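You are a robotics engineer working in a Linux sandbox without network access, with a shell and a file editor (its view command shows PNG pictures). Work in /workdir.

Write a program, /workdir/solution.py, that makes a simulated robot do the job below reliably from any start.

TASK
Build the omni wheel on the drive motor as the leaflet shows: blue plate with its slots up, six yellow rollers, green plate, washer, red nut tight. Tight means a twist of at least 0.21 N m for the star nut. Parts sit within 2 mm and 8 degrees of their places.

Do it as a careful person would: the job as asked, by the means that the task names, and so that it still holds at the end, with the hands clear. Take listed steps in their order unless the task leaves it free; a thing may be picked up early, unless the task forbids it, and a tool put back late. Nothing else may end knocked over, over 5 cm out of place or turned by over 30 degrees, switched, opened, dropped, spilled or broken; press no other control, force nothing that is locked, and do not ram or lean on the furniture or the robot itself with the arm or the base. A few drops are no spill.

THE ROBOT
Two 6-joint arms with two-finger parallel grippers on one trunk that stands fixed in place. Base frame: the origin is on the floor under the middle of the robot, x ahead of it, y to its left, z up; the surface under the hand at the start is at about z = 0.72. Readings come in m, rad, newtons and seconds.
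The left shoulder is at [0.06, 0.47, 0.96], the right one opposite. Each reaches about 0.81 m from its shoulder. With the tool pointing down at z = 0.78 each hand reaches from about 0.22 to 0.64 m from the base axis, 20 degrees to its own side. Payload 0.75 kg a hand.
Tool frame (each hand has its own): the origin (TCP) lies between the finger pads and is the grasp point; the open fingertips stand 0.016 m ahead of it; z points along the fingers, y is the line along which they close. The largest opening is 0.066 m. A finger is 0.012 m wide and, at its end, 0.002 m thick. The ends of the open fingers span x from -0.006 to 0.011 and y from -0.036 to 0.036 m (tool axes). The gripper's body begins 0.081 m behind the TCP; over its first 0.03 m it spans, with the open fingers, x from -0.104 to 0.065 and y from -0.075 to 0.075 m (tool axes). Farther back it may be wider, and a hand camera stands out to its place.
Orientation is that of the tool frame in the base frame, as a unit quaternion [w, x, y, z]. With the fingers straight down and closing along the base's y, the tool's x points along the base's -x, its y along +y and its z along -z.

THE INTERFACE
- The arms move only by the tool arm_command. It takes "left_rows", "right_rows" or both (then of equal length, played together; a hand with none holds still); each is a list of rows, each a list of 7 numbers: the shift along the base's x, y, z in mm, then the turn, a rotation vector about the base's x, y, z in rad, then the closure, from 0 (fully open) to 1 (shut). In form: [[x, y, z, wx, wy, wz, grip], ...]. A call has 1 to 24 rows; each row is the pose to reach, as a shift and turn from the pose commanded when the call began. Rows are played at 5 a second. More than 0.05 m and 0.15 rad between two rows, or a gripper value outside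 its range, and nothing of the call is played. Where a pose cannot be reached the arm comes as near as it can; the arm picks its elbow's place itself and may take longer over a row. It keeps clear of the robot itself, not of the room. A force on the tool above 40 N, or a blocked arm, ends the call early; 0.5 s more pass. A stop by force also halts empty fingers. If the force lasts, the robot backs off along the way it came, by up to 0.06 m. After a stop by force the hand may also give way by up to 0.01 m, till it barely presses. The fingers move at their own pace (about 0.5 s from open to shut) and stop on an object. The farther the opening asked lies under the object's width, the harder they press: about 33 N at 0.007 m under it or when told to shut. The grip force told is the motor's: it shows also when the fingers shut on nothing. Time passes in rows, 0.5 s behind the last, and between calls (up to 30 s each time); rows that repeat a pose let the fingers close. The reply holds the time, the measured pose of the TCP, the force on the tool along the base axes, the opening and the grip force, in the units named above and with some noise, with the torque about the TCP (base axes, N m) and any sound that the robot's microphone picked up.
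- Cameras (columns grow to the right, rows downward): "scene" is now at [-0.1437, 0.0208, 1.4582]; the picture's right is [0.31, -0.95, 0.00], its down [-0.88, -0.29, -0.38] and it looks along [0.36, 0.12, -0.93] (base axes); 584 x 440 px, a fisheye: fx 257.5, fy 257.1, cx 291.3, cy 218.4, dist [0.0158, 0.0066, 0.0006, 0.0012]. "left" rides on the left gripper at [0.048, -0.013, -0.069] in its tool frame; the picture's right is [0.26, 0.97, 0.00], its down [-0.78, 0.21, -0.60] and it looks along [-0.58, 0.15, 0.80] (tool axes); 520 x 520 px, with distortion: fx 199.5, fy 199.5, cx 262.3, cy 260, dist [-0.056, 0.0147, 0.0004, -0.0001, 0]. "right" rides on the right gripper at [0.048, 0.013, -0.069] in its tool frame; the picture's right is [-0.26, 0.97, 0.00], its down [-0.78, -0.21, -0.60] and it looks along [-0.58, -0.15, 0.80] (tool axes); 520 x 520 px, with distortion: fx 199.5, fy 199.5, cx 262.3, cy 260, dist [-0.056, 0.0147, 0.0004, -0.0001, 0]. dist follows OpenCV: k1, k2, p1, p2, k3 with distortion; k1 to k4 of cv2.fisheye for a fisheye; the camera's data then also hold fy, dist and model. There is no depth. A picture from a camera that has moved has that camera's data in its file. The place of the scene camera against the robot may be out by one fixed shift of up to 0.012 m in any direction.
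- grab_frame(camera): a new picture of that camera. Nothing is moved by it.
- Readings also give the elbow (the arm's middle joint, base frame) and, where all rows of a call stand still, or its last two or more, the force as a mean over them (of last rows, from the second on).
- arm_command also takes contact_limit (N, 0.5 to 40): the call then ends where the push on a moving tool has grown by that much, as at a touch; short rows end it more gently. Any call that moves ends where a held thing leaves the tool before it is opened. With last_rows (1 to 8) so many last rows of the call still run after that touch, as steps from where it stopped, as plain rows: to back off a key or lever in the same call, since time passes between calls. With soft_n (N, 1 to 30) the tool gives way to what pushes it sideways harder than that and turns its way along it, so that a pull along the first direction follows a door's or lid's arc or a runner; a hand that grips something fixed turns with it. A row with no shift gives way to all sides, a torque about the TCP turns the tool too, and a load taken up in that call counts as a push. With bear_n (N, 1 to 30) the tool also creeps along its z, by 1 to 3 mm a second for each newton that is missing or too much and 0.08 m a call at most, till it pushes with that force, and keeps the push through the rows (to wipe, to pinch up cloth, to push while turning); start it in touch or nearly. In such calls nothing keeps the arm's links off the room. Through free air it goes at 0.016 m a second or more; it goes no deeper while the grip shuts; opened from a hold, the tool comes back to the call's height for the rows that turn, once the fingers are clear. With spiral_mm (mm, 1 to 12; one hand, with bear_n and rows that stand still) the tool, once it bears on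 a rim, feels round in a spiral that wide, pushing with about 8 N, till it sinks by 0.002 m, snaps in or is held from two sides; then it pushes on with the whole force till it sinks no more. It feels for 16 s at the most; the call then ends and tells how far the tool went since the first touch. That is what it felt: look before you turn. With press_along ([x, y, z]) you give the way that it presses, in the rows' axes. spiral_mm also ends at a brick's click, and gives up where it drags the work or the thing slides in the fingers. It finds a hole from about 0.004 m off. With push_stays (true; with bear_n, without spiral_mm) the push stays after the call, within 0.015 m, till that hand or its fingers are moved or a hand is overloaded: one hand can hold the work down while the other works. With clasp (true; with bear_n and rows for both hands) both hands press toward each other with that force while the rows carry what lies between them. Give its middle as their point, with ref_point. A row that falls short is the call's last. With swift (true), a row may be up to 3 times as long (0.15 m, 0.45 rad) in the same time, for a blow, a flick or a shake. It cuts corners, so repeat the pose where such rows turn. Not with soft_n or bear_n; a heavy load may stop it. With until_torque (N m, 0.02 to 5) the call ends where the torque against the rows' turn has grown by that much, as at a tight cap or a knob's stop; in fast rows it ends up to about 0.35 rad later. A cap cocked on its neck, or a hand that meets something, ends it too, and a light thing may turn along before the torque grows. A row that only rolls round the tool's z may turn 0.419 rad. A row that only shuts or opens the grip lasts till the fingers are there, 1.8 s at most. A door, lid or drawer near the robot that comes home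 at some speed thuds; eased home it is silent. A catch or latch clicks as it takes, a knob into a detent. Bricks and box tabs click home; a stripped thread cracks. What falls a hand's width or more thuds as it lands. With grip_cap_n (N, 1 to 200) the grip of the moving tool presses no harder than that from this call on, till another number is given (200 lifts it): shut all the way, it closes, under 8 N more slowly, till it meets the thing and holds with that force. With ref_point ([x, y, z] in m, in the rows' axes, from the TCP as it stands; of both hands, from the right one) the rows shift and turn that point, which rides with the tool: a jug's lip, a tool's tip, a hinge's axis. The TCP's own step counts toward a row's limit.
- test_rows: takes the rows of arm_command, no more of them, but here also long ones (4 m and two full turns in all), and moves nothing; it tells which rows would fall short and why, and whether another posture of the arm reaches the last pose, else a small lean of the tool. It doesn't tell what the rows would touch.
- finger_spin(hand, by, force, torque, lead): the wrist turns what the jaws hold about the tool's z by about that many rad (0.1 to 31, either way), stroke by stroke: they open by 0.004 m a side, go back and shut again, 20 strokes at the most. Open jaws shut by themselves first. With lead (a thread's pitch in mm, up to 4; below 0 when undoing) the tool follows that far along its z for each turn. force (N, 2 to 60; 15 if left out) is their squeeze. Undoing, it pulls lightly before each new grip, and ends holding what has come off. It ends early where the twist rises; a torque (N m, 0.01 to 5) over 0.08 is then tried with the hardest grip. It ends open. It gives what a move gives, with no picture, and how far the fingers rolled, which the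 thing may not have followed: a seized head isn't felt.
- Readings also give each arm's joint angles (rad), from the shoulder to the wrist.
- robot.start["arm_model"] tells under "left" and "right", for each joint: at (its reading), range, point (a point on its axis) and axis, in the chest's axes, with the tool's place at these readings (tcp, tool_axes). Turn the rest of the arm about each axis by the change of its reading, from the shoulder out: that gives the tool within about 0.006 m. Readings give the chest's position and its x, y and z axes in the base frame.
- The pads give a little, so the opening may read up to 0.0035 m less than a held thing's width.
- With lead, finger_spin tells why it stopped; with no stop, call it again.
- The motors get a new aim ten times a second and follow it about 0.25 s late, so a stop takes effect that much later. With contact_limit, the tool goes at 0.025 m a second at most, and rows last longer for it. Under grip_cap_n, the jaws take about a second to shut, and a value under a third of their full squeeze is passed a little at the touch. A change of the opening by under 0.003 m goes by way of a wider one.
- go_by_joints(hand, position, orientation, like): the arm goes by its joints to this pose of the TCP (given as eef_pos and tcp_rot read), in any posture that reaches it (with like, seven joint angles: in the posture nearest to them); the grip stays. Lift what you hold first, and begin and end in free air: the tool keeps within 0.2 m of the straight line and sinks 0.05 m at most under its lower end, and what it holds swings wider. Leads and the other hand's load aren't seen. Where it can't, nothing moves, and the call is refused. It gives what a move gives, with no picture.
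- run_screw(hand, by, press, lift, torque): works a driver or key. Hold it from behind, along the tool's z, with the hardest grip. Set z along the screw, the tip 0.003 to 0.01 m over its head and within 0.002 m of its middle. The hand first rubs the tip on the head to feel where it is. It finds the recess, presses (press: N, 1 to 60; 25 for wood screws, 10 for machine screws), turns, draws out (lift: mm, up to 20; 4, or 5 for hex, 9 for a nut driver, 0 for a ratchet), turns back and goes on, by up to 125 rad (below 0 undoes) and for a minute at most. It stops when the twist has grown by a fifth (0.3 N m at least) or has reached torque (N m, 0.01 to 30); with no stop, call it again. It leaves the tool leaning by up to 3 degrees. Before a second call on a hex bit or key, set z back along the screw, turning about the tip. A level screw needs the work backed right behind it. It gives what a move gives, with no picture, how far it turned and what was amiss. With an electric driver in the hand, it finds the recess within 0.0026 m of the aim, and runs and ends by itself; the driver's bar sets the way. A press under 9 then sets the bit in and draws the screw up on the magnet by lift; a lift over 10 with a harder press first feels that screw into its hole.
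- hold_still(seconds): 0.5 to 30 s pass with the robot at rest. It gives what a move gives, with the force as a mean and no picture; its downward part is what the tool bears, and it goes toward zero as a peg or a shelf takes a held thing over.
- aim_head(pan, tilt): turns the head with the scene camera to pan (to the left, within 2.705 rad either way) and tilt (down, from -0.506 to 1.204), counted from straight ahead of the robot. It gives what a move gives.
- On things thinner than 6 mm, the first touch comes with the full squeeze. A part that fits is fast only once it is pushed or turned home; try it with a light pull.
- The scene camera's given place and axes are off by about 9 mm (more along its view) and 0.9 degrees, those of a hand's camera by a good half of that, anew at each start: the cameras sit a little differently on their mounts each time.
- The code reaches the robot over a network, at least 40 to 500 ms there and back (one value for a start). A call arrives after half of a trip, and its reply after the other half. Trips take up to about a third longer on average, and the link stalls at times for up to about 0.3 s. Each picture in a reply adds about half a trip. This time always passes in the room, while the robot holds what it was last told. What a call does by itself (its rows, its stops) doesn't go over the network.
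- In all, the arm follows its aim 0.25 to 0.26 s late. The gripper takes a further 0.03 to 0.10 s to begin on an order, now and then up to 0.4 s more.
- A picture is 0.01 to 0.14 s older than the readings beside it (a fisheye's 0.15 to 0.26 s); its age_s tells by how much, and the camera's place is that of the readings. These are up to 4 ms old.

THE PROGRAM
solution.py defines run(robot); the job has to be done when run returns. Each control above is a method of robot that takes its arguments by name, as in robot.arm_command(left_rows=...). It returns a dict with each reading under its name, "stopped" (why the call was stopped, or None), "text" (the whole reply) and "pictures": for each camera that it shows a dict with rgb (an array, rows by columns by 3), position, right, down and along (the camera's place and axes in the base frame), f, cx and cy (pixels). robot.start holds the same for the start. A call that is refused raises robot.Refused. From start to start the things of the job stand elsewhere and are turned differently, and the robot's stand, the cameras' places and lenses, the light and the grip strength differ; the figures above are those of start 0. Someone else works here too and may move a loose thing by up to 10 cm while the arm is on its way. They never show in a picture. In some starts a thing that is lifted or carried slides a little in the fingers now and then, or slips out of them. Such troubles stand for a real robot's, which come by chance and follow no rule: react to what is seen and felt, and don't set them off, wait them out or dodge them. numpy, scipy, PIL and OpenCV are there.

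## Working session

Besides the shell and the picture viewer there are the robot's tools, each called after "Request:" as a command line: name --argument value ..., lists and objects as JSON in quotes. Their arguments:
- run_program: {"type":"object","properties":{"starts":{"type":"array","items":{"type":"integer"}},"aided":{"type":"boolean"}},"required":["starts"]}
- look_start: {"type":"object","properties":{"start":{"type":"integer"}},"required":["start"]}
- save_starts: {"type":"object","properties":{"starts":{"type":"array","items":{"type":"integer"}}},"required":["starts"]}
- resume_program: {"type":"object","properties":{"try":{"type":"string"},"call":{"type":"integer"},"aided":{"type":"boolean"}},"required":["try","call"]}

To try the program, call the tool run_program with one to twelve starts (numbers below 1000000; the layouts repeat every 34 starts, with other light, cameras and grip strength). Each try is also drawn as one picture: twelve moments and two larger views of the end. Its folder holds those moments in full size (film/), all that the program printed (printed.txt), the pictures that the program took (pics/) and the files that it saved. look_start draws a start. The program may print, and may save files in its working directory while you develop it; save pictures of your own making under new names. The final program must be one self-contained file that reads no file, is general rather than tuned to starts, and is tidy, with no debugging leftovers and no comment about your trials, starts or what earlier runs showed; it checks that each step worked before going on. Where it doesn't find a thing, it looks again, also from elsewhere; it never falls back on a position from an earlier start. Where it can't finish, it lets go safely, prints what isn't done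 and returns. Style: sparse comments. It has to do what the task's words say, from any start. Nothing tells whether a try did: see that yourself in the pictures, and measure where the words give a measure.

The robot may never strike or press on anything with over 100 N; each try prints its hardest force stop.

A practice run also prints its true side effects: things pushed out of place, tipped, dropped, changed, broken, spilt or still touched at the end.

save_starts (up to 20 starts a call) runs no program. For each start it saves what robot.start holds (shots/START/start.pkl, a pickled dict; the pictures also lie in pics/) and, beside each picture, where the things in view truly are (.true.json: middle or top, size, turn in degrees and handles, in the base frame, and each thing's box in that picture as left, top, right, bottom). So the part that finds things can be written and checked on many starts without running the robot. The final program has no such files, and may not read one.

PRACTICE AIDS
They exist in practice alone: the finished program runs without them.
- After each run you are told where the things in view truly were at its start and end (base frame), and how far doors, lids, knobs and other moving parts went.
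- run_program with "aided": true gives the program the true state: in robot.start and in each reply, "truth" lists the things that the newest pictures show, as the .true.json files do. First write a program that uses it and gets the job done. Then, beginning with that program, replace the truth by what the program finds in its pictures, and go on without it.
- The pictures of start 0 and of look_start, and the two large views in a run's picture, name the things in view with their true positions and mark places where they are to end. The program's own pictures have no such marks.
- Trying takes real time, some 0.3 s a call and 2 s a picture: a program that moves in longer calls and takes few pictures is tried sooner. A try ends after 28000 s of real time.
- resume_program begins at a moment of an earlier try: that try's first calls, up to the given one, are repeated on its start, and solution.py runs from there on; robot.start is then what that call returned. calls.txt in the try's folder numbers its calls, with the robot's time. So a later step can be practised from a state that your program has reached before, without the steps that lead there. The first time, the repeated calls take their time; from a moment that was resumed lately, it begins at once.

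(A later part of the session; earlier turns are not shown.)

```bash
cd /workdir; cat src/g_room.py src/f_parts.py
```

```text
# ---------------------------------------------------------------- keeping clear

def lattice(xs, ys, zs, pad):
    return np.array([[x, y, z, pad] for x in xs for y in ys for z in zs]) * MM


def finger_points():
    rows = [lattice([25], [8, 26], [-51], 4)]
    for h in (0, 2, 4, 7, 10, 14, 18, 23, 29, 36, 44, 54, 66, 78):
        (x0, y0, z), *_, (x1, y1, _) = finger_section(min(h, 60))
        rows.append(lattice(np.linspace(x0, x1, 5), np.linspace(y0, y1, 2 + h // 20), [16.16 - h], 0.05 * h))
    return np.vstack(rows)


# Rows of x, y, z and a radius, in the tool's frame.
FINGER = finger_points()
GRIPPER = np.vstack([lattice([-13, 13], np.linspace(-67, 67, 11), [-86, -103], 12),
                     lattice([-35, -55], [-13, 13], [-108, -125], 14),
                     lattice([-73, -93], [-13, 13], [-91, -115], 14),
                     lattice([35, 54], [-13, 13], [-74, -85], 14),
                     lattice([0], [0], [-135, -155, -178, -200], 42)])

LEAFLET_FACE = pose((-0.096, 0, 0), ry(0.505))
# The leaflet's stand counts from the table under its middle; wall, window sill and table count from the motor.
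STAND = Shape([apply(LEAFLET_FACE, box((-3, -214, -20), (200, 214, 306)))], 1.0)
STAND_ROOM = Shape([apply(LEAFLET_FACE, box((-3, -230, -20), (200, 230, 320)))], 1.0)
WALL = Shape([box((193, -1500, -500), (600, 1500, 1500)), box((135, -275, 270), (300, 1500, 325))], 1.0)
# The robot's own deck and the feet of its arms, with the room that it keeps around them.
DECK = Shape([box((-500, -700, 0), (198, 700, 824))]
             + [lathe([(120, 800), (120, 910)], 12) + [0.06, y, 0] for y in (-0.47, 0.47)], 1.0)
TABLE_X, TABLE_Y = (-0.205, 0.195), (-0.38, 0.54)
SLAB = Shape([box((-2000, -2000, -300), (2000, 2000, 0))], 1.0)
CRUISE = 30 * MM


class Hand:
    """The hand as bunches of small balls in the tool's frame, with a part of some kind held at pose T."""

    def __init__(self, opening, margin=0.0, kind=None, T=None):
        one = FINGER + [0, opening / 2, 0, 0]
        sets = [GRIPPER, one, one * [1, -1, 1, 1]]
        if kind:
            load = apply(T, kind.shape.points[::len(kind.shape.points) // 70])
            sets.append(np.c_[load, np.zeros(len(load))])
        bunches = [self.bunched(balls + [0, 0, 0, margin]) for balls in sets]
        self.balls = np.concatenate(bunches)
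        self.body = np.arange(len(self.balls)) < len(bunches[0])
        self.middles = self.balls[..., :3].mean(1)
        self.radii = (np.linalg.norm(self.balls[..., :3] - self.middles[:, None], axis=-1) + self.balls[..., 3]).max(1)

    def bunched(self, balls):
        if len(balls) <= 24:
            return np.resize(balls, (1, 24, 4))
        balls = balls[np.argsort(balls[:, np.ptp(balls[:, :3], axis=0).argmax()])]
        return np.concatenate([self.bunched(half) for half in np.array_split(balls, 2)])

    def clearance(self, chain, qs, obstacles):
        """How far body and forearm, and how far fingers and load stay from the obstacles at some joint angles.

        The obstacles are pairs of shape and pose; 30 mm is as good as more."""
        frames = [chain.frames(q) for q in qs]
        tools = np.array([T for T, _, _ in frames])
        turns, places = tools[:, :3, :3].swapaxes(1, 2), tools[:, None, :3, 3]
        fore = np.linspace(*np.array([joints[2:4] for _, _, joints in frames]).swapaxes(0, 1), 8, axis=1)
        middles = np.concatenate([self.middles @ turns + places, fore], 1)
        radii, count = np.r_[self.radii, np.full(8, 0.04)], len(self.radii)
        room = np.full(middles.shape[:2], 0.03)
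        for shape, T in obstacles:
            i, j = np.nonzero(((middles - T[:3, 3]) ** 2).sum(-1) < (shape.size + 0.03 + radii) ** 2)
            if len(i):
                back = inv(T)
                far = shape.depth(apply(back, middles[i, j])) - radii[j]
                near = (far < room[i, j]) & (j < count)
                if near.any():
                    balls = self.balls[j[near]]
                    X = apply(back, balls[..., :3] @ turns[i[near]] + places[i[near]])
                    far[near] = (shape.depth(X.reshape(-1, 3)).reshape(-1, 24) - balls[..., 3]).min(1)
                room[i, j] = np.minimum(room[i, j], far)
        body = np.r_[self.body, np.ones(8, bool)]
        return room[:, body].min(1), room[:, ~body].min(1), middles

    def lowest(self, T):
        """The height of the body's lowest point, and that of the fingers'."""
        z = apply(T, self.balls[..., :3])[..., 2]
        return (z - self.balls[..., 3])[self.body].min(), z[~self.body].min()


class Router:
    """Finds joint angles to pass on a clear way from q0 to q1."""

    ROOM = 0.018
    WEIGHTS = np.array([60, 60, 40, 20, 20, 10])

    def __init__(self, chain, q0, q1, hand, obstacles):
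        self.chain, self.hand = chain, hand
        self.obstacles = obstacles + [(SLAB, pose(UP * (TABLE + CRUISE)))]
        wide, fine, self.ends = hand.clearance(chain, [q0, q1], self.obstacles)
        self.slack = np.minimum(np.minimum(wide, fine), self.ROOM) - 2 * MM
        self.widening = 0.08
        # The ways found out of either end.
        self.trees = [[q0]], [[q1]]

    def length(self, a, b):
        return np.abs(b - a) @ self.WEIGHTS

    def clear(self, a, b):
        qs = np.linspace(a, b, 2 + int(self.length(a, b)))
        for some in (qs[::-9], qs[1::3], qs[::3], qs[2::3]):
            if len(some):
                wide, fine, middles = self.hand.clearance(self.chain, some, self.obstacles)
                # Close to either end the way may be as narrow as it is there.
                away = np.linalg.norm(middles[:, None] - self.ends, axis=-1).max(-1)
                if (np.minimum(wide, fine) < np.minimum((self.slack + self.widening * away).min(1), self.ROOM)).any():
                    return False
        return True

    def plain(self):
        """Tries going straight, then rising and drawing back at either end."""
        rises, costs, tried = (0.0, 0.025, 0.07, 0.14), ([0.0], [0.0]), set()
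        for back in (None, 0.0, 0.05, 0.11, 0.2):
            for tree, cost in zip(self.trees, costs) if back is not None else ():
                T = self.chain.fk(tree[0][0])
                sides = [unit((self.chain.shoulder - T[:3, 3]) * [1, 1, 0]), flat(np.pi), flat(-1.9)] if back else [UP]
                for d in (back * side + up * UP for up in rises[not back:] for side in sides):
                    q = self.chain.ik(shifted(T, d))
                    if self.chain.ease(q) > 0:
                        way = next((way for way in tree[:1] + tree[:0:-1][:4] if self.clear(way[-1], q)), None)
                        if way:
                            tree.append(way + [q])
                            cost.append(np.linalg.norm(d) + 0.05 * len(way))
            for _, i, j in sorted((a + b, i, j) for i, a in enumerate(costs[0]) for j, b in enumerate(costs[1])):
                a, b = self.trees[0][i], self.trees[1][j]
                if (i, j) not in tried and self.clear(a[-1], b[-1]):
                    return a + b[::-1]
                tried.add((i, j))
        return None

    def winding(self):
        """Grows the ways by random steps till two of them meet."""
        self.widening, dice = 0.03, np.random.default_rng(0)
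        for _ in range(2500):
            tree, other = sorted(self.trees, key=lambda tree: len(tree) * dice.random())
            way, aim = tree[int(len(tree) * dice.random() ** 0.5)], other[dice.integers(len(other))][-1]
            q = self.chain.ik(nudged(self.chain.fk(way[-1] + 0.25 * dice.random() * (aim - way[-1])),
                                     dice.normal(size=6) * np.repeat([0.012, 0.1], 3)))
            if self.chain.ease(q) > 0.02 and self.clear(way[-1], q):
                tree.append(way + [q])
                near = min(other, key=lambda way: self.length(way[-1], q))
                if self.clear(q, near[-1]):
                    return self.straightened(tree[-1] + near[::-1] if tree is self.trees[0] else near + tree[-1][::-1])
        return None

    def straightened(self, way):
        if len(way) < 3:
            return way
        reach = next((i for i in range(len(way) - 1, 1, -1) if self.clear(way[0], way[i])), 1)
        return way[:1] + self.straightened(way[reach:])


def easiest(arm, poses, hand, obstacles, rise=0.0, most_lean=47 * DEG, bold=False):
    """The strain and the index of the least awkward of some poses of the tool, each reached from above.

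    If bold, a joint may come close to its limit and a finger may brush something, at a high strain."""
    least, brush = (0.02, 4.5 * MM) if bold else (0.04, -0.3 * MM)
    ranked = []
    for i, T in enumerate(poses):
        lean = np.arccos(np.clip(-T[2, 2], -1, 1))
        ease = arm.chain.ease(arm.true.ik(T)) if lean < most_lean else 0
        if ease > least:
            ranked.append((2 * lean ** 2, ease, i))
    best = (np.inf, None)
    for strain, ease, i in sorted(ranked, key=lambda r: r[0] + 0.35 / r[1]):
        if strain + 0.35 / ease + 0.4 >= best[0]:
            break
        body, tips = hand.lowest(poses[i])
        if tips < TABLE - 0.5 * MM:
            continue
        qs = [arm.true.ik(shifted(poses[i], s * rise * UP)) for s in ((0, 0.15, 0.45, 1) if rise else (0,))]
        ease = min(map(arm.chain.ease, qs))
        if ease < least:
            continue
        wide, fine, _ = hand.clearance(arm.true, qs, obstacles)
        # Boards and things not yet seen are lower than this.
        wide, fine = min(wide.min(), 3 * (body - TABLE - 0.017)), fine.min()
        if wide > 1 * MM and fine > -brush:
            strain += 0.012 / (wide + 0.002) + 0.002 / (max(fine, 0) + 0.001) + 6 * max(0.3 - fine / MM, 0)
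            best = min(best, (strain + 0.35 / ease, i))
    return best


def pinch(arm, roller, obstacles, rise, start=None):
    """Searches all tilts of the hand for the most room to pinch a roller at pose roller, near start if that is given.

    Gives the room, the tool's pose and a start for the next search."""
    hand, dice = Hand(PINCH.opening), np.random.default_rng(0)

    def tool(x):
        R = rz(x[0]) @ ry(-x[1]) @ rz(x[2]) @ DOWN
        return pose(roller[:3, 3] - R @ (TIP + [5 * MM * np.sin(x[3]), 0, -2 * MM]), R)

    def room(x):
        T = tool(x)
        qs = [arm.true.ik(shifted(T, s * rise * UP)) for s in (0, 0.4, 1)]
        body, tips = hand.lowest(T)
        least = min(0.2 * (min(map(arm.chain.ease, qs)) - 0.025), tips - TABLE + 3 * MM, body - TABLE - 0.017,
                    0.05 * (0.65 - abs(T[:3, 1] @ roller[:3, 0])))
        if least < -0.02:
            return least - 1
        wide, fine, _ = hand.clearance(arm.true, qs, obstacles)
        return min(least, wide.min(), fine.min() + 2 * MM)

    def climb(x, step):
        best = room(x)
        for k in range(250):
            y = x + dice.normal(size=4) * [1, 0.5, 1, 5] * step * 0.988 ** k
            best, x = max((best, x), (room(y), y), key=lambda b: b[0])
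        return best, tool(x), x

    if start is not None:
        return climb(start, 0.04)
    toward = heading(roller[:3, 3] - arm.true.shoulder)
    starts = sorted(dice.uniform([toward - 1.3, 0, -3.2, -1], [toward + 1.3, 1, 3.2, 1], (1200, 4)), key=room)
    return max((climb(x, 0.15) for x in starts[-4:]), key=lambda b: b[0])

# ---------------------------------------------------------------- the parts (sizes in mm)

# The middle of the fingers' end edges in the tool's frame, and half their length.
TIP, TIP_HALF = np.array([3.6, 0, 16.16]) * MM, 4.85 * MM
LEANS = np.array([-15, 0, 8, 16, 23, 29, 35, 40, 45]) * DEG


def finger_section(h):
    """Corners of a finger h mm above its end; y counts outward from where it grips."""
    return [[x, y, 16.16 - h] for x in (-1.24 - 0.363 * h, 8.43 + 0.198 * h) for y in (0.1 * h, 1.62 + 0.451 * h)]


def finger_pieces():
    base = [[x, y, z] for x, z in ((-20, -72), (20, -72), (-26, -55), (27.5, -55), (27.5, -48), (19.5, -38), (-21, -38))
            for y in (0.1 * (16 - z), 28)]
    return [np.array(finger_section(0) + finger_section(66)) * MM, np.array(base) * MM]


def fingers(opening):
    one = [piece + [0, opening / 2, 0] for piece in finger_pieces()]
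    return Shape(one + [piece * [1, -1, 1] for piece in one], 1.2 * MM, lambda x, y, z: z > np.where(x > 0, -8, -33))


class Grip:
    """A way to hold a part; T is the tool's pose in the part's frame.

    The fingers reach down from the height top to low, and their ends lie by ahead beyond the part's middle.
    A grip that isn't final only serves to bring the part nearer."""

    def __init__(self, yaw, lean, ahead, top, low, width, opening, final=True):
        R = facing(yaw, lean)
        tip = rz(yaw) @ [ahead * MM, 0, low * MM + TIP_HALF * abs(np.sin(lean))]
        self.T = pose(tip - R @ TIP, R)
        self.depth, self.width, self.opening, self.final = (top - low) * MM, width * MM, opening * MM, final
        self.skew = 0 if final else 5 * abs(wrap(yaw, np.pi / 2))


class Kind:
    """A kind of part. Its origin lies `rest` above what it stands on; it looks the same every `period`."""

    def __init__(self, name, colour, pieces, rest, radius, height, period, grips=(), spacing=0.8, keep=None):
        self.name, self.colour, self.period, self.grips = name, colour, period, grips
        self.shape = Shape(pieces, spacing * MM, keep, colour is None)
        self.rest, self.radius, self.height = rest * MM, radius * MM, height * MM
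        self.twins = [pose(R=rz(a)) for a in np.arange(0, 6.28, period or 15 * DEG)]
        self.turns = np.outer(np.arange(-6, 6) * period / 12 if period else [0], UP)
        tilts = [rot(flat(a) * tilt * DEG) for tilt, n in ((14, 6), (30, 9), (48, 12)) for a in np.arange(n) * 6.28 / n]
        self.tumbles = np.array([rotvec(R @ rot(turn)) for R in [np.eye(3)] + tilts for turn in self.turns[::2]])


def motor_pieces():
    shaft = np.vstack([prism(hexagon(5.95), 80.15, 104), prism(hexagon(5), 104.9, 104.9)])
    bolts = [prism(ring(3.87, 12) + at, 6.45, 10.9) for at in square(41.4)]
    return [prism(square(50), 0, 6.3), prism(square(1) * [25.7, 25.2], 6.45, 28.5),
            lathe([(17.1, 28.5), (17.1, 42)]), lathe([(18.4, 42), (18.4, 67.9)]), lathe([(13.9, 75.1), (13.9, 80)]),
            shaft, lathe([(3.8, 104.9), (3.8, 123.8), (2.8, 124.8)], 16)] + bolts


def nut_pieces():
    a = np.linspace(-0.5, 0.5, 11) * SIXTH
    side, top = (np.vstack([(r + 1.5 * np.cos(6 * a))[:, None] * np.c_[np.cos(a), np.sin(a)], [0, 0]])
                 for r in (14.8, 13.8))
    return sixfold([np.vstack([prism(side, 14.8, 24), prism(top, 25, 25)])]) + [lathe([(9.8, 0), (9.8, 15.8)], 24)]


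def washer_pieces():
    inner, outer = ring(4.6, 24), ring(12.6, 24)
    return [prism([inner[k - 1], inner[k], outer[k - 1], outer[k]], 0, 5) for k in range(24)]


MOTOR = Kind("motor", None, motor_pieces(), 0, 70, 125, None, spacing=1.2)
SHAFT = Shape(motor_pieces()[4:7], keep=lambda x, y, z: z > 81, creases=True)
BLUE = Kind("blue plate", "blue", sixfold([hex_sector(6.6, 22.56, -8.85, 0), post(22.56, 11.9, 42.5, -8.85, 0)]),
            8.85, 42.5, 9, SIXTH, [Grip(90 * DEG, a, 5.5 * np.tan(a), 0, -7.3, 45.1, 56) for a in LEANS])
GREEN = Kind("green plate", "green", [prism(hexagon(22.65, SIXTH / 2), 0, 3.4), lathe([(14.4, 0), (14.4, 16)], 24)]
             + sixfold([post(22.65, 11.8, 42.5, 0, 3.4)]), 0, 42.5, 16, SIXTH,
             [Grip(yaw * DEG, a, 4 * np.tan(a), 16, 6, 29, 40) for a in LEANS for yaw in (0, 20, 40)])
ROLLER = Kind("roller", "yellow", [lathe([(10.5 - 2.3 * s * s, 11.18 * s) for s in np.linspace(-1, 1, 9)])
                                   @ ry(np.pi / 2).T], 10.5, 15.5, 21, np.pi,
              [Grip(90 * DEG, 0, 0, 10.5, 3.0, 22.4, 28)]
              + [Grip(yaw * DEG, a, 4 * np.tan(a), 10.5, -3.5, width, width + 9, False)
                 for yaw, width in ((0, 21), (-15, 22), (15, 22), (-30, 23.5), (30, 23.5)) for a in LEANS[1::2]]
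              + [Grip(yaw * DEG, 0, 0, 10.5, 3.0, 23.5, 32, False) for yaw in (68, 79, 101, 112)])
# The grip for a roller in a tight corner, whose pose is searched for each time.
PINCH = Grip(0, 0, 0, 10.5, -2, 23.5, 33, False)
ROLLER.twins = [T @ pose(R=rx(a)) for T in ROLLER.twins for a in np.arange(0, 6.28, 7.5 * DEG)]
WASHER = Kind("washer", None, washer_pieces(), 0, 12.5, 5, None,
              [Grip(0, a, np.clip(8 * a, -1.8, 1.8), 5, 0.7, 25, 35) for a in LEANS], keep=lambda x, y, z: z > 4.9)
NUT = Kind("nut", "red", nut_pieces(), 0, 16.3, 25, SIXTH,
           [Grip(0, a, 5 * np.tan(a), 25, 15, 27.5, 41) for a in LEANS]
           + [Grip(yaw * DEG, a, 4 * np.tan(a), 25, 17, 31, 41, False) for yaw in (-20, 20) for a in LEANS[-3:]])

# Heights on the motor's shaft: the blue plate's top, the washer's underside, the nut's before it is turned.
BLUE_TOP, HUB_TOP, NUT_START, PITCH = 89.8 * MM, 106.3 * MM, 119 * MM, 1.25 * MM
POCKET, AXLE_DEPTH = 34 * MM, 2.5 * MM
# The height of the washer's place on its holder.
PEDESTAL = 18.5 * MM
```

```bash
cd /workdir; cat dev/log.sh; ls runs/027_start73 runs/027_start98 | head -80; grep -n "trouble\|plan\|shadow" runs/027_start73/log.txt | cut -c1-220
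```

```text
# dev/log.sh run [grep -v pattern]
grep -v '^ *File\|^  *[a-z~^]' /workdir/runs/$1/log.txt | grep -v "${2:-XXXXX}" | cut -c1-200
runs/027_start73:
calls.txt
ck107.pkl
ck127.pkl
ck141.pkl
ck154.pkl
ck173.pkl
ck186.pkl
ck200.pkl
ck222.pkl
ck238.pkl
ck24.pkl
ck252.pkl
ck267.pkl
ck281.pkl
ck29.pkl
ck309.pkl
ck325.pkl
ck349.pkl
ck362.pkl
ck365.pkl
ck388.pkl
ck411.pkl
ck434.pkl
ck457.pkl
ck480.pkl
ck50.pkl
ck503.pkl
ck526.pkl
ck530.pkl
ck552.pkl
ck556.pkl
ck578.pkl
ck64.pkl
ck92.pkl
film.png
log.pkl
log.txt
printed.txt
solution.py

runs/027_start98:
calls.txt
ck112.pkl
ck125.pkl
ck149.pkl
ck163.pkl
ck176.pkl
ck191.pkl
ck226.pkl
ck25.pkl
ck252.pkl
ck264.pkl
ck278.pkl
ck294.pkl
ck315.pkl
ck330.pkl
ck351.pkl
ck367.pkl
ck382.pkl
ck415.pkl
ck417.pkl
ck434.pkl
ck437.pkl
ck463.pkl
ck469.pkl
ck473.pkl
ck489.pkl
ck503.pkl
ck521.pkl
ck526.pkl
ck527.pkl
ck554.pkl
ck558.pkl
ck62.pkl
ck75.pkl
ck94.pkl
film.png
log.pkl
log.txt
41:  24    89 shadow nut@[595.8, -13.7, 730.5] yaw 7.0 tilt 0.0 | err [-6.2, 6.3, -1.5] yaw -1.0 tilt 0 7.9 18.4
42:  24    89 plan right nut@[595.8, -13.7, 730.5] yaw 7.0 tilt 0.0 | err [-6.2, 6.3, -1.5] yaw -1.0 tilt 0 10 aside
47:  28   102 trouble the nut is no longer where it was
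58:  32   108 plan right blue plate@[419.3, -147.9, 740.4] yaw 18.6 tilt 0.1 | err [-6.7, 5.1, -1.6] yaw -0.4 tilt 0 5 0
128:  69   169 plan left roller@[313.1, 196.3, 728.9] yaw 61.1 tilt 0.1 | err [-7.9, 3.3, -1.1] yaw -1.9 tilt 0 0 0
187: 107   235 plan left roller@[374.3, 333.0, 730.7] yaw 58.9 tilt 0.0 | err [-7.7, 5.0, 0.7] yaw -0.1 tilt 0 0 4
240: 141   294 plan left roller@[344.9, 73.9, 729.9] yaw -79.0 tilt 0.1 | err [-60.1, 29.9, -0.1] yaw 24.0 tilt 0 0 1
254: 152   320 trouble the grip on the roller failed
258: 154   323 plan left roller@[409.9, -8.6, 729.5] yaw 68.5 tilt 0.2 | err [-9.1, 2.4, -0.5] yaw 0.5 tilt 0 0 1
315: 186   383 plan left roller@[397.6, 48.1, 728.0] yaw -105.5 tilt 2.6 | err [-7.4, 4.1, -2.0] yaw -2.5 tilt 0 0 1
377: 222   441 plan right roller@[344.7, 72.7, 729.5] yaw -79.3 tilt 0.4 | err [-125.3, 42.7, -77.5] yaw 37.7 tilt 15 0 0
428: 252   495 plan right roller@[343.5, 12.3, 730.3] yaw -69.8 tilt 0.0 | err [-8.5, 4.3, 0.3] yaw 0.2 tilt 0 0 0
486: 285   560 plan right green plate@[589.2, -188.0, 728.2] yaw 13.0 tilt 0.6 | err [-7.8, 5.0, 0.2] yaw 0.0 tilt 0 13 0
548: 325   620 plan right washer@[387.7, -227.4, 741.0] yaw -0.2 tilt 0.1 4 0
605: 364   705 trouble the nut is out of reach
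624: 387   760 trouble the nut is out of reach
643: 410   814 trouble the nut is out of reach
662: 433   867 trouble the nut is out of reach
681: 456   921 trouble the nut is out of reach
700: 479   973 trouble the nut is out of reach
719: 502  1025 trouble the nut is out of reach
738: 525  1078 trouble the nut is out of reach
745: 529  1090 trouble the nut is out of reach
763: 551  1137 trouble the nut is out of reach
770: 555  1148 trouble the nut is out of reach
788: 577  1194 trouble the nut is out of reach
795: 581  1206 trouble the nut is out of reach
819:    if s.clock>_CAP[0] or s.troubles>_CAP[1]: raise _Stop('cap')
```

```bash
cd /workdir; sh dev/log.sh 027_start98 "fit#\|follow\|slide\|checkpoint\|gate\|landed" | awk '$1>=410' | head -120
```

```text
 412   915 closed 0.0 20.8
 413   917 trouble the grip on the washer failed
 415   921 choose [[7.4]]
 415   921 plan left washer@[399.0, -106.0, 740.8] yaw -0.1 tilt 0.4 | err [3.0, 7.0, -0.2] yaw -0.0 tilt 0 5 0
 416   921 trouble the washer is no longer where it was
 420   935 spotted washer@[389.7, -122.4, 730.5] yaw 0.5 tilt 0.0 | err [3.7, 4.6, -0.5] yaw 0.0 tilt 0
 420   935 choose [[6.7]]
 420   935 plan left washer@[389.7, -122.4, 730.5] yaw 0.5 tilt 0.0 | err [3.7, 4.6, -0.5] yaw 0.0 tilt 0 6 0
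 424   949 seen washer@[389.5, -121.4, 731.2] yaw 0.0 tilt 0.4 | err [3.5, 5.6, 0.2] yaw 0.0 tilt 0
 426   952 seen washer@[389.7, -121.0, 731.0] yaw -0.1 tilt 0.6 | err [3.7, 6.0, 0.0] yaw -0.0 tilt 0
 429   957 seen washer@[389.7, -121.2, 730.8] yaw 0.1 tilt 0.5 | err [3.7, 5.8, -0.2] yaw 0.0 tilt 0
 431   961 trouble the arm is held up
 434   966 choose [[8.0]]
 434   966 plan left washer@[389.7, -121.2, 730.8] yaw 0.1 tilt 0.5 | err [3.7, 5.8, -0.2] yaw 0.0 tilt 0 7 0
 436   969 trouble the washer is no longer where it was
 440   982 spotted washer@[391.0, -127.1, 732.3] yaw -0.7 tilt 0.0 | err [2.0, 4.9, 1.3] yaw 0.0 tilt 0
 440   982 choose [[10.4]]
 440   982 plan left washer@[391.0, -127.1, 732.3] yaw -0.7 tilt 0.0 | err [2.0, 4.9, 1.3] yaw 0.0 tilt 0 8 0
 444   996 seen washer@[392.4, -126.6, 728.7] yaw -0.6 tilt 0.6 | err [3.4, 5.4, -2.3] yaw 0.0 tilt 0
 446   999 seen washer@[392.5, -127.3, 728.5] yaw -0.1 tilt 0.7 | err [3.5, 4.7, -2.5] yaw -0.0 tilt 0
 449  1004 seen washer@[392.4, -127.2, 729.1] yaw -0.5 tilt 0.0 | err [3.4, 4.8, -1.9] yaw -0.0 tilt 0
 456  1016 seen washer@[392.4, -128.5, 730.5] yaw -0.5 tilt 1.2 | err [1.4, 5.5, -0.5] yaw 0.0 tilt 0
 460  1023 closed 0.0 20.7
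 461  1024 trouble the grip on the washer failed
 463  1028 choose [[11.2]]
 463  1028 plan right washer@[392.4, -128.5, 730.5] yaw -0.5 tilt 1.2 | err [1.4, 5.5, -0.5] yaw 0.0 tilt 0 8 0
 468  1043 trouble the washer is no longer where it was
 472  1052 spotted washer@[413.7, -163.6, 720.9] yaw 0.1 tilt 0.0 | err [3.7, 5.4, -1.1] yaw 0.0 tilt 0
 472  1052 choose [[1000.0]]
 472  1052 trouble the washer is out of reach
 475  1058 spotted washer@[409.9, -166.2, 735.8] yaw -0.2 tilt 0.1 | err [-0.1, 2.8, 13.8] yaw -0.0 tilt 0
 475  1058 choose [[10.7]]
 475  1058 plan right washer@[409.9, -166.2, 735.8] yaw -0.2 tilt 0.1 | err [-0.1, 2.8, 13.8] yaw -0.0 tilt 0 8 0
 478  1066 seen washer@[412.3, -166.3, 725.9] yaw -0.8 tilt 0.3 | err [2.3, 2.7, 3.9] yaw -0.0 tilt 0
 480  1069 seen washer@[412.0, -166.1, 725.2] yaw -1.1 tilt 0.5 | err [2.0, 2.9, 3.2] yaw -0.0 tilt 0
 483  1074 seen washer@[411.7, -165.3, 724.4] yaw -1.1 tilt 0.6 | err [1.7, 3.7, 2.4] yaw -0.0 tilt 0
 487  1082 closed 0.0235 27.8
 489  1084 held [1.1, 0.5, -0.7, 0.3, -0.8, 0.0] washer@[409.9, -165.9, 760.3] yaw -1.1 tilt 1.2 | err [2.9, 2.1, 1.3] yaw 0.0 tilt 1
 489  1084 stopover 6.5104607964706 3 [ 0.3019 -0.0112  0.72  ]
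 491  1090 held [1.1, 0.6, -0.7, 0.3, -0.8, 0.0] washer@[299.1, -10.3, 760.3] yaw 15.2 tilt 0.1 | err [3.1, 0.7, 1.3] yaw -0.0 tilt 1
 494  1095 held [1.1, 0.7, -0.8, 0.4, -0.9, -0.1] washer@[301.9, -12.1, 739.3] yaw 15.1 tilt 0.4 | err [2.9, 0.9, 2.3] yaw -0.0 tilt 1
 498  1102 down 2.117726121246166
 502  1108 trouble the washer has to be gripped anew
 503  1111 choose [[3.6]]
 503  1111 plan left washer@[302.3, -10.8, 724.5] yaw 15.1 tilt 1.5 | err [2.3, 1.2, 2.5] yaw 0.0 tilt 0 2 0
 507  1126 seen washer@[302.1, -9.5, 723.0] yaw 15.1 tilt 0.4 | err [2.1, 2.5, 1.0] yaw 0.0 tilt 0
 509  1130 seen washer@[301.1, -9.3, 723.4] yaw 15.0 tilt 0.1 | err [1.1, 2.7, 1.4] yaw 0.0 tilt 0
 511  1134 seen washer@[299.6, -9.0, 725.1] yaw 15.0 tilt 0.4 | err [-0.4, 3.0, 3.1] yaw -0.0 tilt 0
 514  1139 seen washer@[300.4, -8.8, 724.5] yaw 15.0 tilt 0.4 | err [0.4, 3.2, 2.5] yaw -0.0 tilt 0
 518  1146 closed 0.0 21.2
 519  1148 trouble the grip on the washer failed
 521  1152 choose [[4.9]]
 521  1152 plan left washer@[300.4, -8.8, 724.5] yaw 15.0 tilt 0.4 | err [0.4, 3.2, 2.5] yaw -0.0 tilt 0 0 0
 523  1158 seen washer@[304.3, -8.3, 721.8] yaw 15.1 tilt 0.2 | err [2.3, 2.7, -0.2] yaw 0.0 tilt 0
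 525  1162 seen washer@[304.2, -8.1, 720.7] yaw 15.1 tilt 0.1 | err [2.2, 2.9, -1.3] yaw -0.0 tilt 0
 525  1162 trouble the washer can't be gripped that way
 526  1164 choose [[1000.0]]
 526  1164 trouble the washer is out of reach
 541  1201 spotted washer@[304.8, -5.4, 726.7] yaw 0.0 tilt 0.1 | err [2.8, 5.6, 4.7] yaw 0.0 tilt 0
 541  1201 choose [[6.4]]
 541  1201 plan left washer@[304.8, -5.4, 726.7] yaw 0.0 tilt 0.1 | err [2.8, 5.6, 4.7] yaw 0.0 tilt 0 3 0
 544  1209 seen washer@[304.3, -4.8, 725.2] yaw -0.3 tilt 0.3 | err [2.3, 6.2, 3.2] yaw -0.0 tilt 0
 547  1214 seen washer@[304.3, -5.3, 723.7] yaw -0.7 tilt 0.4 | err [2.3, 5.7, 1.7] yaw -0.0 tilt 0
 551  1221 closed 0.0 21.0
 552  1223 trouble the grip on the washer failed
 554  1227 choose [[8.0]]
 554  1227 plan left washer@[304.3, -5.3, 723.7] yaw -0.7 tilt 0.4 | err [2.3, 5.7, 1.7] yaw -0.0 tilt 0 1 0
 557  1236 seen washer@[301.8, -8.9, 719.3] yaw -0.6 tilt 0.0 | err [3.8, 5.1, -2.7] yaw 0.0 tilt 0
 557  1236 trouble the washer can't be gripped that way
 558  1239 choose [[1000.0]]
 558  1239 trouble the washer is out of reach
 558  1239 Traceback (most recent call last):
<run_path>.Hopeless: the washer is out of reach
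```

```bash
cd /workdir; sh dev/log.sh 027_start73 "fit#\|follow\|slide\|checkpoint\|gate\|landed" | awk '($1>=20 && $1<=32) || ($1>=355 && $1<=412)' | head -60; cat dev/why.py; cat dev/lib.py
```

```text
  21    78 spotted green plate@[589.1, -187.3, 728.1] yaw 12.6 tilt 0.5 | err [-7.9, 5.7, 0.1] yaw -0.4 tilt 0
  21    78 spotted nut@[595.6, -14.2, 732.7] yaw 7.1 tilt 0.0 | err [-6.4, 5.8, 0.7] yaw -0.9 tilt 0
  24    89 shadow nut@[595.8, -13.7, 730.5] yaw 7.0 tilt 0.0 | err [-6.2, 6.3, -1.5] yaw -1.0 tilt 0 7.9 18.4
  24    89 plan right nut@[595.8, -13.7, 730.5] yaw 7.0 tilt 0.0 | err [-6.2, 6.3, -1.5] yaw -1.0 tilt 0 10 aside
  28   102 trouble the nut is no longer where it was
  32   108 spotted blue plate@[419.2, -148.0, 740.9] yaw 18.6 tilt 0.1 | err [-6.8, 5.0, -1.1] yaw -0.4 tilt 0
  32   108 spotted washer@[388.1, -226.8, 740.9] yaw -0.4 tilt 0.1 | err [-6.9, 5.2, -0.1] yaw -0.0 tilt 0
  32   108 choose [[3.8]]
  32   108 plan right blue plate@[419.3, -147.9, 740.4] yaw 18.6 tilt 0.1 | err [-6.7, 5.1, -1.6] yaw -0.4 tilt 0 5 0
 358   697 down 0.3604514658127611
 362   702 sits [-1.5, -0.9, 1.1, -0.1, -0.4, -0.5] washer@[491.0, 18.7, 829.1] yaw -90.5 tilt 0.6 | err [-9.0, 3.7, 1.1] yaw 0.0 tilt 0
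 364   705 spotted nut@[625.0, 36.6, 731.1] yaw 6.9 tilt 0.1 | err [-7.0, 5.6, -0.9] yaw 0.9 tilt 0
 364   705 choose [[1000.0]]
 364   705 trouble the nut is out of reach
 370   726 leads {'blue plate': 0, 'roller': 0, 'green plate': 0, 'nut': 1, 'washer': 0}
 378   741 leads {'blue plate': 0, 'roller': 1, 'green plate': 0, 'nut': 1, 'washer': 0}
 387   760 spotted nut@[626.0, 37.2, 730.9] yaw 7.6 tilt 0.0 | err [-6.0, 6.2, -1.1] yaw 1.6 tilt 0
 387   760 choose [[1000.0]]
 387   760 trouble the nut is out of reach
 393   779 leads {'blue plate': 0, 'roller': 0, 'green plate': 0, 'nut': 1, 'washer': 0}
 401   794 leads {'blue plate': 0, 'roller': 1, 'green plate': 0, 'nut': 1, 'washer': 0}
 410   814 spotted nut@[626.0, 37.7, 731.2] yaw 6.5 tilt 0.1 | err [-6.0, 6.7, -0.8] yaw 0.5 tilt 0
 410   814 choose [[1000.0]]
 410   814 trouble the nut is out of reach
"""why.py RUN call kind x y : best ways to take a thing at a checkpoint"""
exec(open('/workdir/dev/lib.py').read())
def mmdeg(d): return 0
def ck(run,n):
    ns=sorted(int(f.split('ck')[-1][:-4]) for f in glob.glob(f'/workdir/runs/{run}/ck*.pkl')); n=max(k for k in ns if k<=max(n,ns[0]))
    return loadck(run,n)[0]
def why(job,t,top=5,grips=None):
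    rows=[]; obs=job.obstacles(t); names=['wall','deck','stand']+[x.kind.name for x in job.gauge.things if not x.holder and x is not t]
    for a in job.arms:
        for gi,g in enumerate(grips or t.kind.grips):
            hand=Hand(g.opening)
            for w in t.kind.twins:
                T=t.T@w@g.T; lean=np.arccos(np.clip(-T[2,2],-1,1))
                if lean>1.0: continue
                q=a.true.ik(T); e=a.chain.ease(q)
                if e<-0.05: continue
                q2=a.true.ik(shifted(T,HOVER*UP)); e2=a.chain.ease(q2)
                if e2<-0.05: continue
                body,tips=hand.lowest(T)
                if tips<TABLE-0.002: continue
                cl=[(c.min(),nm,part) for nm,o in zip(names,obs) for c,part in zip(hand.clearance(a.true,[q,q2],[o])[:2],('body','finger'))]
                cl.sort(); c=cl[0][0]
                rows.append((min(c*15,e,e2),f"{a.name[0]}{gi} lean {lean/DEG:.0f} ease {e:.2f}/{e2:.2f} "+' '.join(f'{p}-{n} {c*1e3:.1f}' for c,n,p in cl[:2])+f" tips {(tips-TABLE)*1e3:.1f} q {q.round(2)}"))
    for r in sorted(rows,reverse=True)[:top]: print('      ',r[1])
if sys.argv[0].endswith('why.py'):
    job=ck(sys.argv[1],int(sys.argv[2])); p=np.array([float(x) for x in sys.argv[3:5]])
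    t=min(job.loose,key=lambda t:np.linalg.norm(t.T[:2,3]-p)); print(t.kind.name,t.T[:3,3],heading(t.T[:3,0])/DEG,'motor',job.motor.T[:3,3],[s.kind.name[0] for s in job.seats if s.part]); why(job,t)
import os; os.environ['OPENBLAS_NUM_THREADS']='1'
from scipy.spatial import cKDTree
import glob,pickle,json,os,time,sys
def L(*a): pass
for _f in sorted(glob.glob('/workdir/src/*.py')): exec(compile(open(_f).read(),_f,'exec'))
np.set_printoptions(precision=4,suppress=True,linewidth=200)
def loadview(path):
    d=json.load(open(path[:-4]+'.json')); d['rgb']=cv2.imread(path)[:,:,::-1].copy(); return View(d)
def draw(view,items,r=None,size=520,centre=None,text=''):
    """items: (shape,T,creases,others)"""
    P=[]
    for it in items:
        idx,uv,n=outline(view,it[0],it[1],it[2] if len(it)>2 else ()); P.append(uv)
    A=P[0] if len(P[0]) else np.array([[0,0],[520,520.]])
    c=(A.min(0)+A.max(0))/2 if centre is None else np.array(centre,float); r=r or (A.max(0)-A.min(0)).max()/2*1.15+4
    s=size/2/r; M=np.array([[s,0,size/2-s*c[0]],[0,s,size/2-s*c[1]]])
    im=cv2.warpAffine(np.clip(view.rgb,0,255).astype(np.uint8)[:,:,::-1].copy(),M,(size,size),flags=cv2.INTER_CUBIC)
    for uv,col in zip(P,[(0,0,255),(255,0,255),(0,255,0),(255,255,0)]*9):
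        for q in uv*s+M[:,2]: cv2.circle(im,(int(q[0]*8),int(q[1]*8)),6,col,-1,cv2.LINE_AA,3)
    cv2.putText(im,text,(4,16),0,0.5,(0,255,255),1)
    return im
def sheet(ims,cols,out='/workdir/tmp/a.png'):
    ims=list(ims); H=max(i.shape[0] for i in ims);W=max(i.shape[1] for i in ims)
    ims=[cv2.copyMakeBorder(i,0,H-i.shape[0],0,W-i.shape[1],0) for i in ims]
    while len(ims)%cols: ims.append(ims[0]*0)
    cv2.imwrite(out,np.vstack([np.hstack(ims[i:i+cols]) for i in range(0,len(ims),cols)]))
def orthoim(view,T,z,half,res,img=None):
    g=np.arange(-half,half+1e-9,res); X,Y=np.meshgrid(g,-g)
    uv=view.project(apply(T,np.stack([X,Y,X*0+z],-1)*MM)).astype(np.float32)
    return cv2.remap(view.rgb if img is None else img,uv,None,cv2.INTER_CUBIC)
def truth(t):
    t=t['things'] if isinstance(t,dict) else t
    d={}
    for x in t: d.setdefault(x['name'],[]).append(x)
    return d
def tune(build,par,obs,colour,iters=4,free=None,spans=(4,2,2),verbose=True):
    """obs: list of [view,T,others]; par: dict. Joint fit of dimensions and poses."""
    names=free or list(par)
    for it in range(iters):
        S=build(**par); Sd=[build(**{**par,n:par[n]+0.25}) for n in names]
        key=lambda D:np.c_[D.points,2e-3*(D.n1+D.n2)]; Sd=[D.points[cKDTree(key(D)).query(key(S))[1]]-S.points for D in Sd]; Sd=[e-S.tangents*(e*S.tangents).sum(1)[:,None] for e in Sd]; Sd=[e*(np.linalg.norm(e,axis=1)<0.6e-3)[:,None] for e in Sd]
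        H=np.zeros((len(names),)*2); g=np.zeros(len(names)); sh=[]
        for o in obs:
            v=o[0]; oth=o[2] if len(o)>2 else ()
            f=fit_shape(v,S,o[1],colour,oth,spans=spans); o[1]=T=f.T; sh.append((f.share,f.count))
            idx,uv,n=outline(v,S,T,oth)
            if len(idx)<12: continue
            off,sure=colour_edges(v,colour,uv,n,2.5) if colour else plain_edges(v,uv,n,2.5)
            X=apply(T,S.points[idx]); slope=np.stack([((v.project(X+1e-5*e)-uv)*n).sum(1) for e in np.eye(3)],1)/1e-5
            J=np.c_[slope,np.cross(X-T[:3,3],slope)]; K=[]
            for e in Sd: K.append(((e[idx]@T[:3,:3].T)*slope).sum(1)/0.25)
            K=np.array(K).T; w=sure/(1+(off/0.9)**2)**2*np.minimum(S.lengths[idx]*v.f[0]/X[:,2],4)/4
            A=J.T@(J*w[:,None])+np.diag([1e2]*3+[1.]*3); B=J.T@(K*w[:,None]); Ai=np.linalg.inv(A)
            H+=K.T@(K*w[:,None])-B.T@Ai@B; g+=K.T@(w*off)-B.T@Ai@(J.T@(w*off))
        d=np.linalg.solve(H+np.eye(len(names))*2,g)
        for n,x in zip(names,d): par[n]+=float(np.clip(1.3*x,-1.5,1.5))
        if verbose: print(np.round(np.mean(sh,0),3),{k:round(x,2) for k,x in par.items()})
    return par
def run8(s):
    sh,_=pickle.load(open(f'/workdir/runs/008_start{s}/log.pkl','rb')); C=pickle.load(open(f'/workdir/tmp/cams{s}.pkl','rb')); T=truth(sh[0]['truth'])
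    l=T['wheel leaflet'][0]; S=pose([*l['centre'][:2],0.72],rz((l['yaw']+90)*DEG)); V=[]
    for i,o in enumerate(sh):
        v=View(o['pic']); v.read=v.T; v.T=C.get(i,v.T); v.tag=o['tag']; v.o=o; v.i=i; V.append(v)
    return V,T,S
def grid(im,half,res,step=10):
    im=np.clip(im,0,255).astype(np.uint8)[:,:,::-1].copy(); n=im.shape[0]
    for k in np.arange(-half//step*step,half+1,step):
        p=int(round((k+half)/res)); c=(0,255,255) if k else (0,0,255)
        cv2.line(im,(p,0),(p,6),c); cv2.line(im,(0,p),(6,p),c); cv2.line(im,(p,n-7),(p,n),c); cv2.line(im,(n-7,p),(n,p),c)
    return im
def joints(run,hand):
    """per arm_command: (n, clock, rows of commanded q, reached q)"""
    F,C=pickle.load(open(f'/workdir/runs/{run}/log.pkl','rb'))
    class R: pass
    r=R(); r.start=pickle.load(open(f"/workdir/shots/{int(run.split('start')[1])%34}/start.pkl",'rb')); a=Arm(r,hand); out=[]; T=None
    for n,name,k,rep in C:
        if name=='go_by_joints' and k['hand']==hand: T=pose(k['position'],Rotation.from_quat(np.roll(k['orientation'],-1)).as_matrix())
        if name=='arm_command' and hand+'_rows' in k and T is not None:
            rows=np.array(k[hand+'_rows']); P=[nudged(T,x[:6]*[1e-3,1e-3,1e-3,1,1,1]) for x in rows]; T=P[-1]; a.read(rep)
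            out.append((n,rep['clock'],np.array([a.chain.ik(p) for p in P]),a.q.copy(),rows,rep))
            if rep['stopped']: T=a.chain.fk(a.q)
    return a,out
KINDS={k.name:k for k in (MOTOR,BLUE,GREEN,ROLLER,WASHER,NUT)}
def loadrun(run):
    """fits, calls, {call number: picture path}"""
    F,C=pickle.load(open(f'/workdir/runs/{run}/log.pkl','rb'))
    files=sorted((f for f in glob.glob(f'/workdir/runs/{run}/pics/*.png') if not os.path.basename(f).startswith('000')),key=lambda f:int(os.path.basename(f).split('_')[0]))
    grabs=[c[0] for c in C if c[1]=='grab_frame']
    return F,C,dict(zip(grabs[::-1],files[::-1]))
def showfits(run,ids,cols=3,size=440,r=None):
    F,C,P=loadrun(run); ims=[]
    for i in ids:
        f=F[i]; v=loadview(P[f['n']] if f['n'] else f"/workdir/runs/{run}/pics/000_{f['cam']}.png")
        fg=fingers(f['opening']); shape=KINDS[f['name']].shape if f['name'] in KINDS else fg
        oth=[(fg,inv(f['lens']))]+[(KINDS[n].shape,inv(f['camera'])@T) for n,T in f['others'] if np.linalg.norm((inv(f['camera'])@T-f['T'])[:3,3])<0.15] if shape is not fg else []
        ims.append(draw(v,[(shape,f['T'],oth)],size=size,r=r,text=f"#{i} {f['name']} {f['share']:.2f}"))
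    sheet(ims,cols)
import io
def loadck(run,n):
    import __main__
    d={k:v for k,v in globals().items() if isinstance(v,(Kind,Shape,Grip)) or (isinstance(v,type) and v.__module__==Job.__module__)}
    for k,v in list(d.items()):
        if isinstance(v,Kind): d.update({f'{k}.{i}':g for i,g in enumerate(v.grips)})
    class U(pickle.Unpickler):
        def persistent_load(s,n): return None if n=='robot' else d[n]
    return U(open(f'/workdir/runs/{run}/ck{n}.pkl','rb')).load()
```

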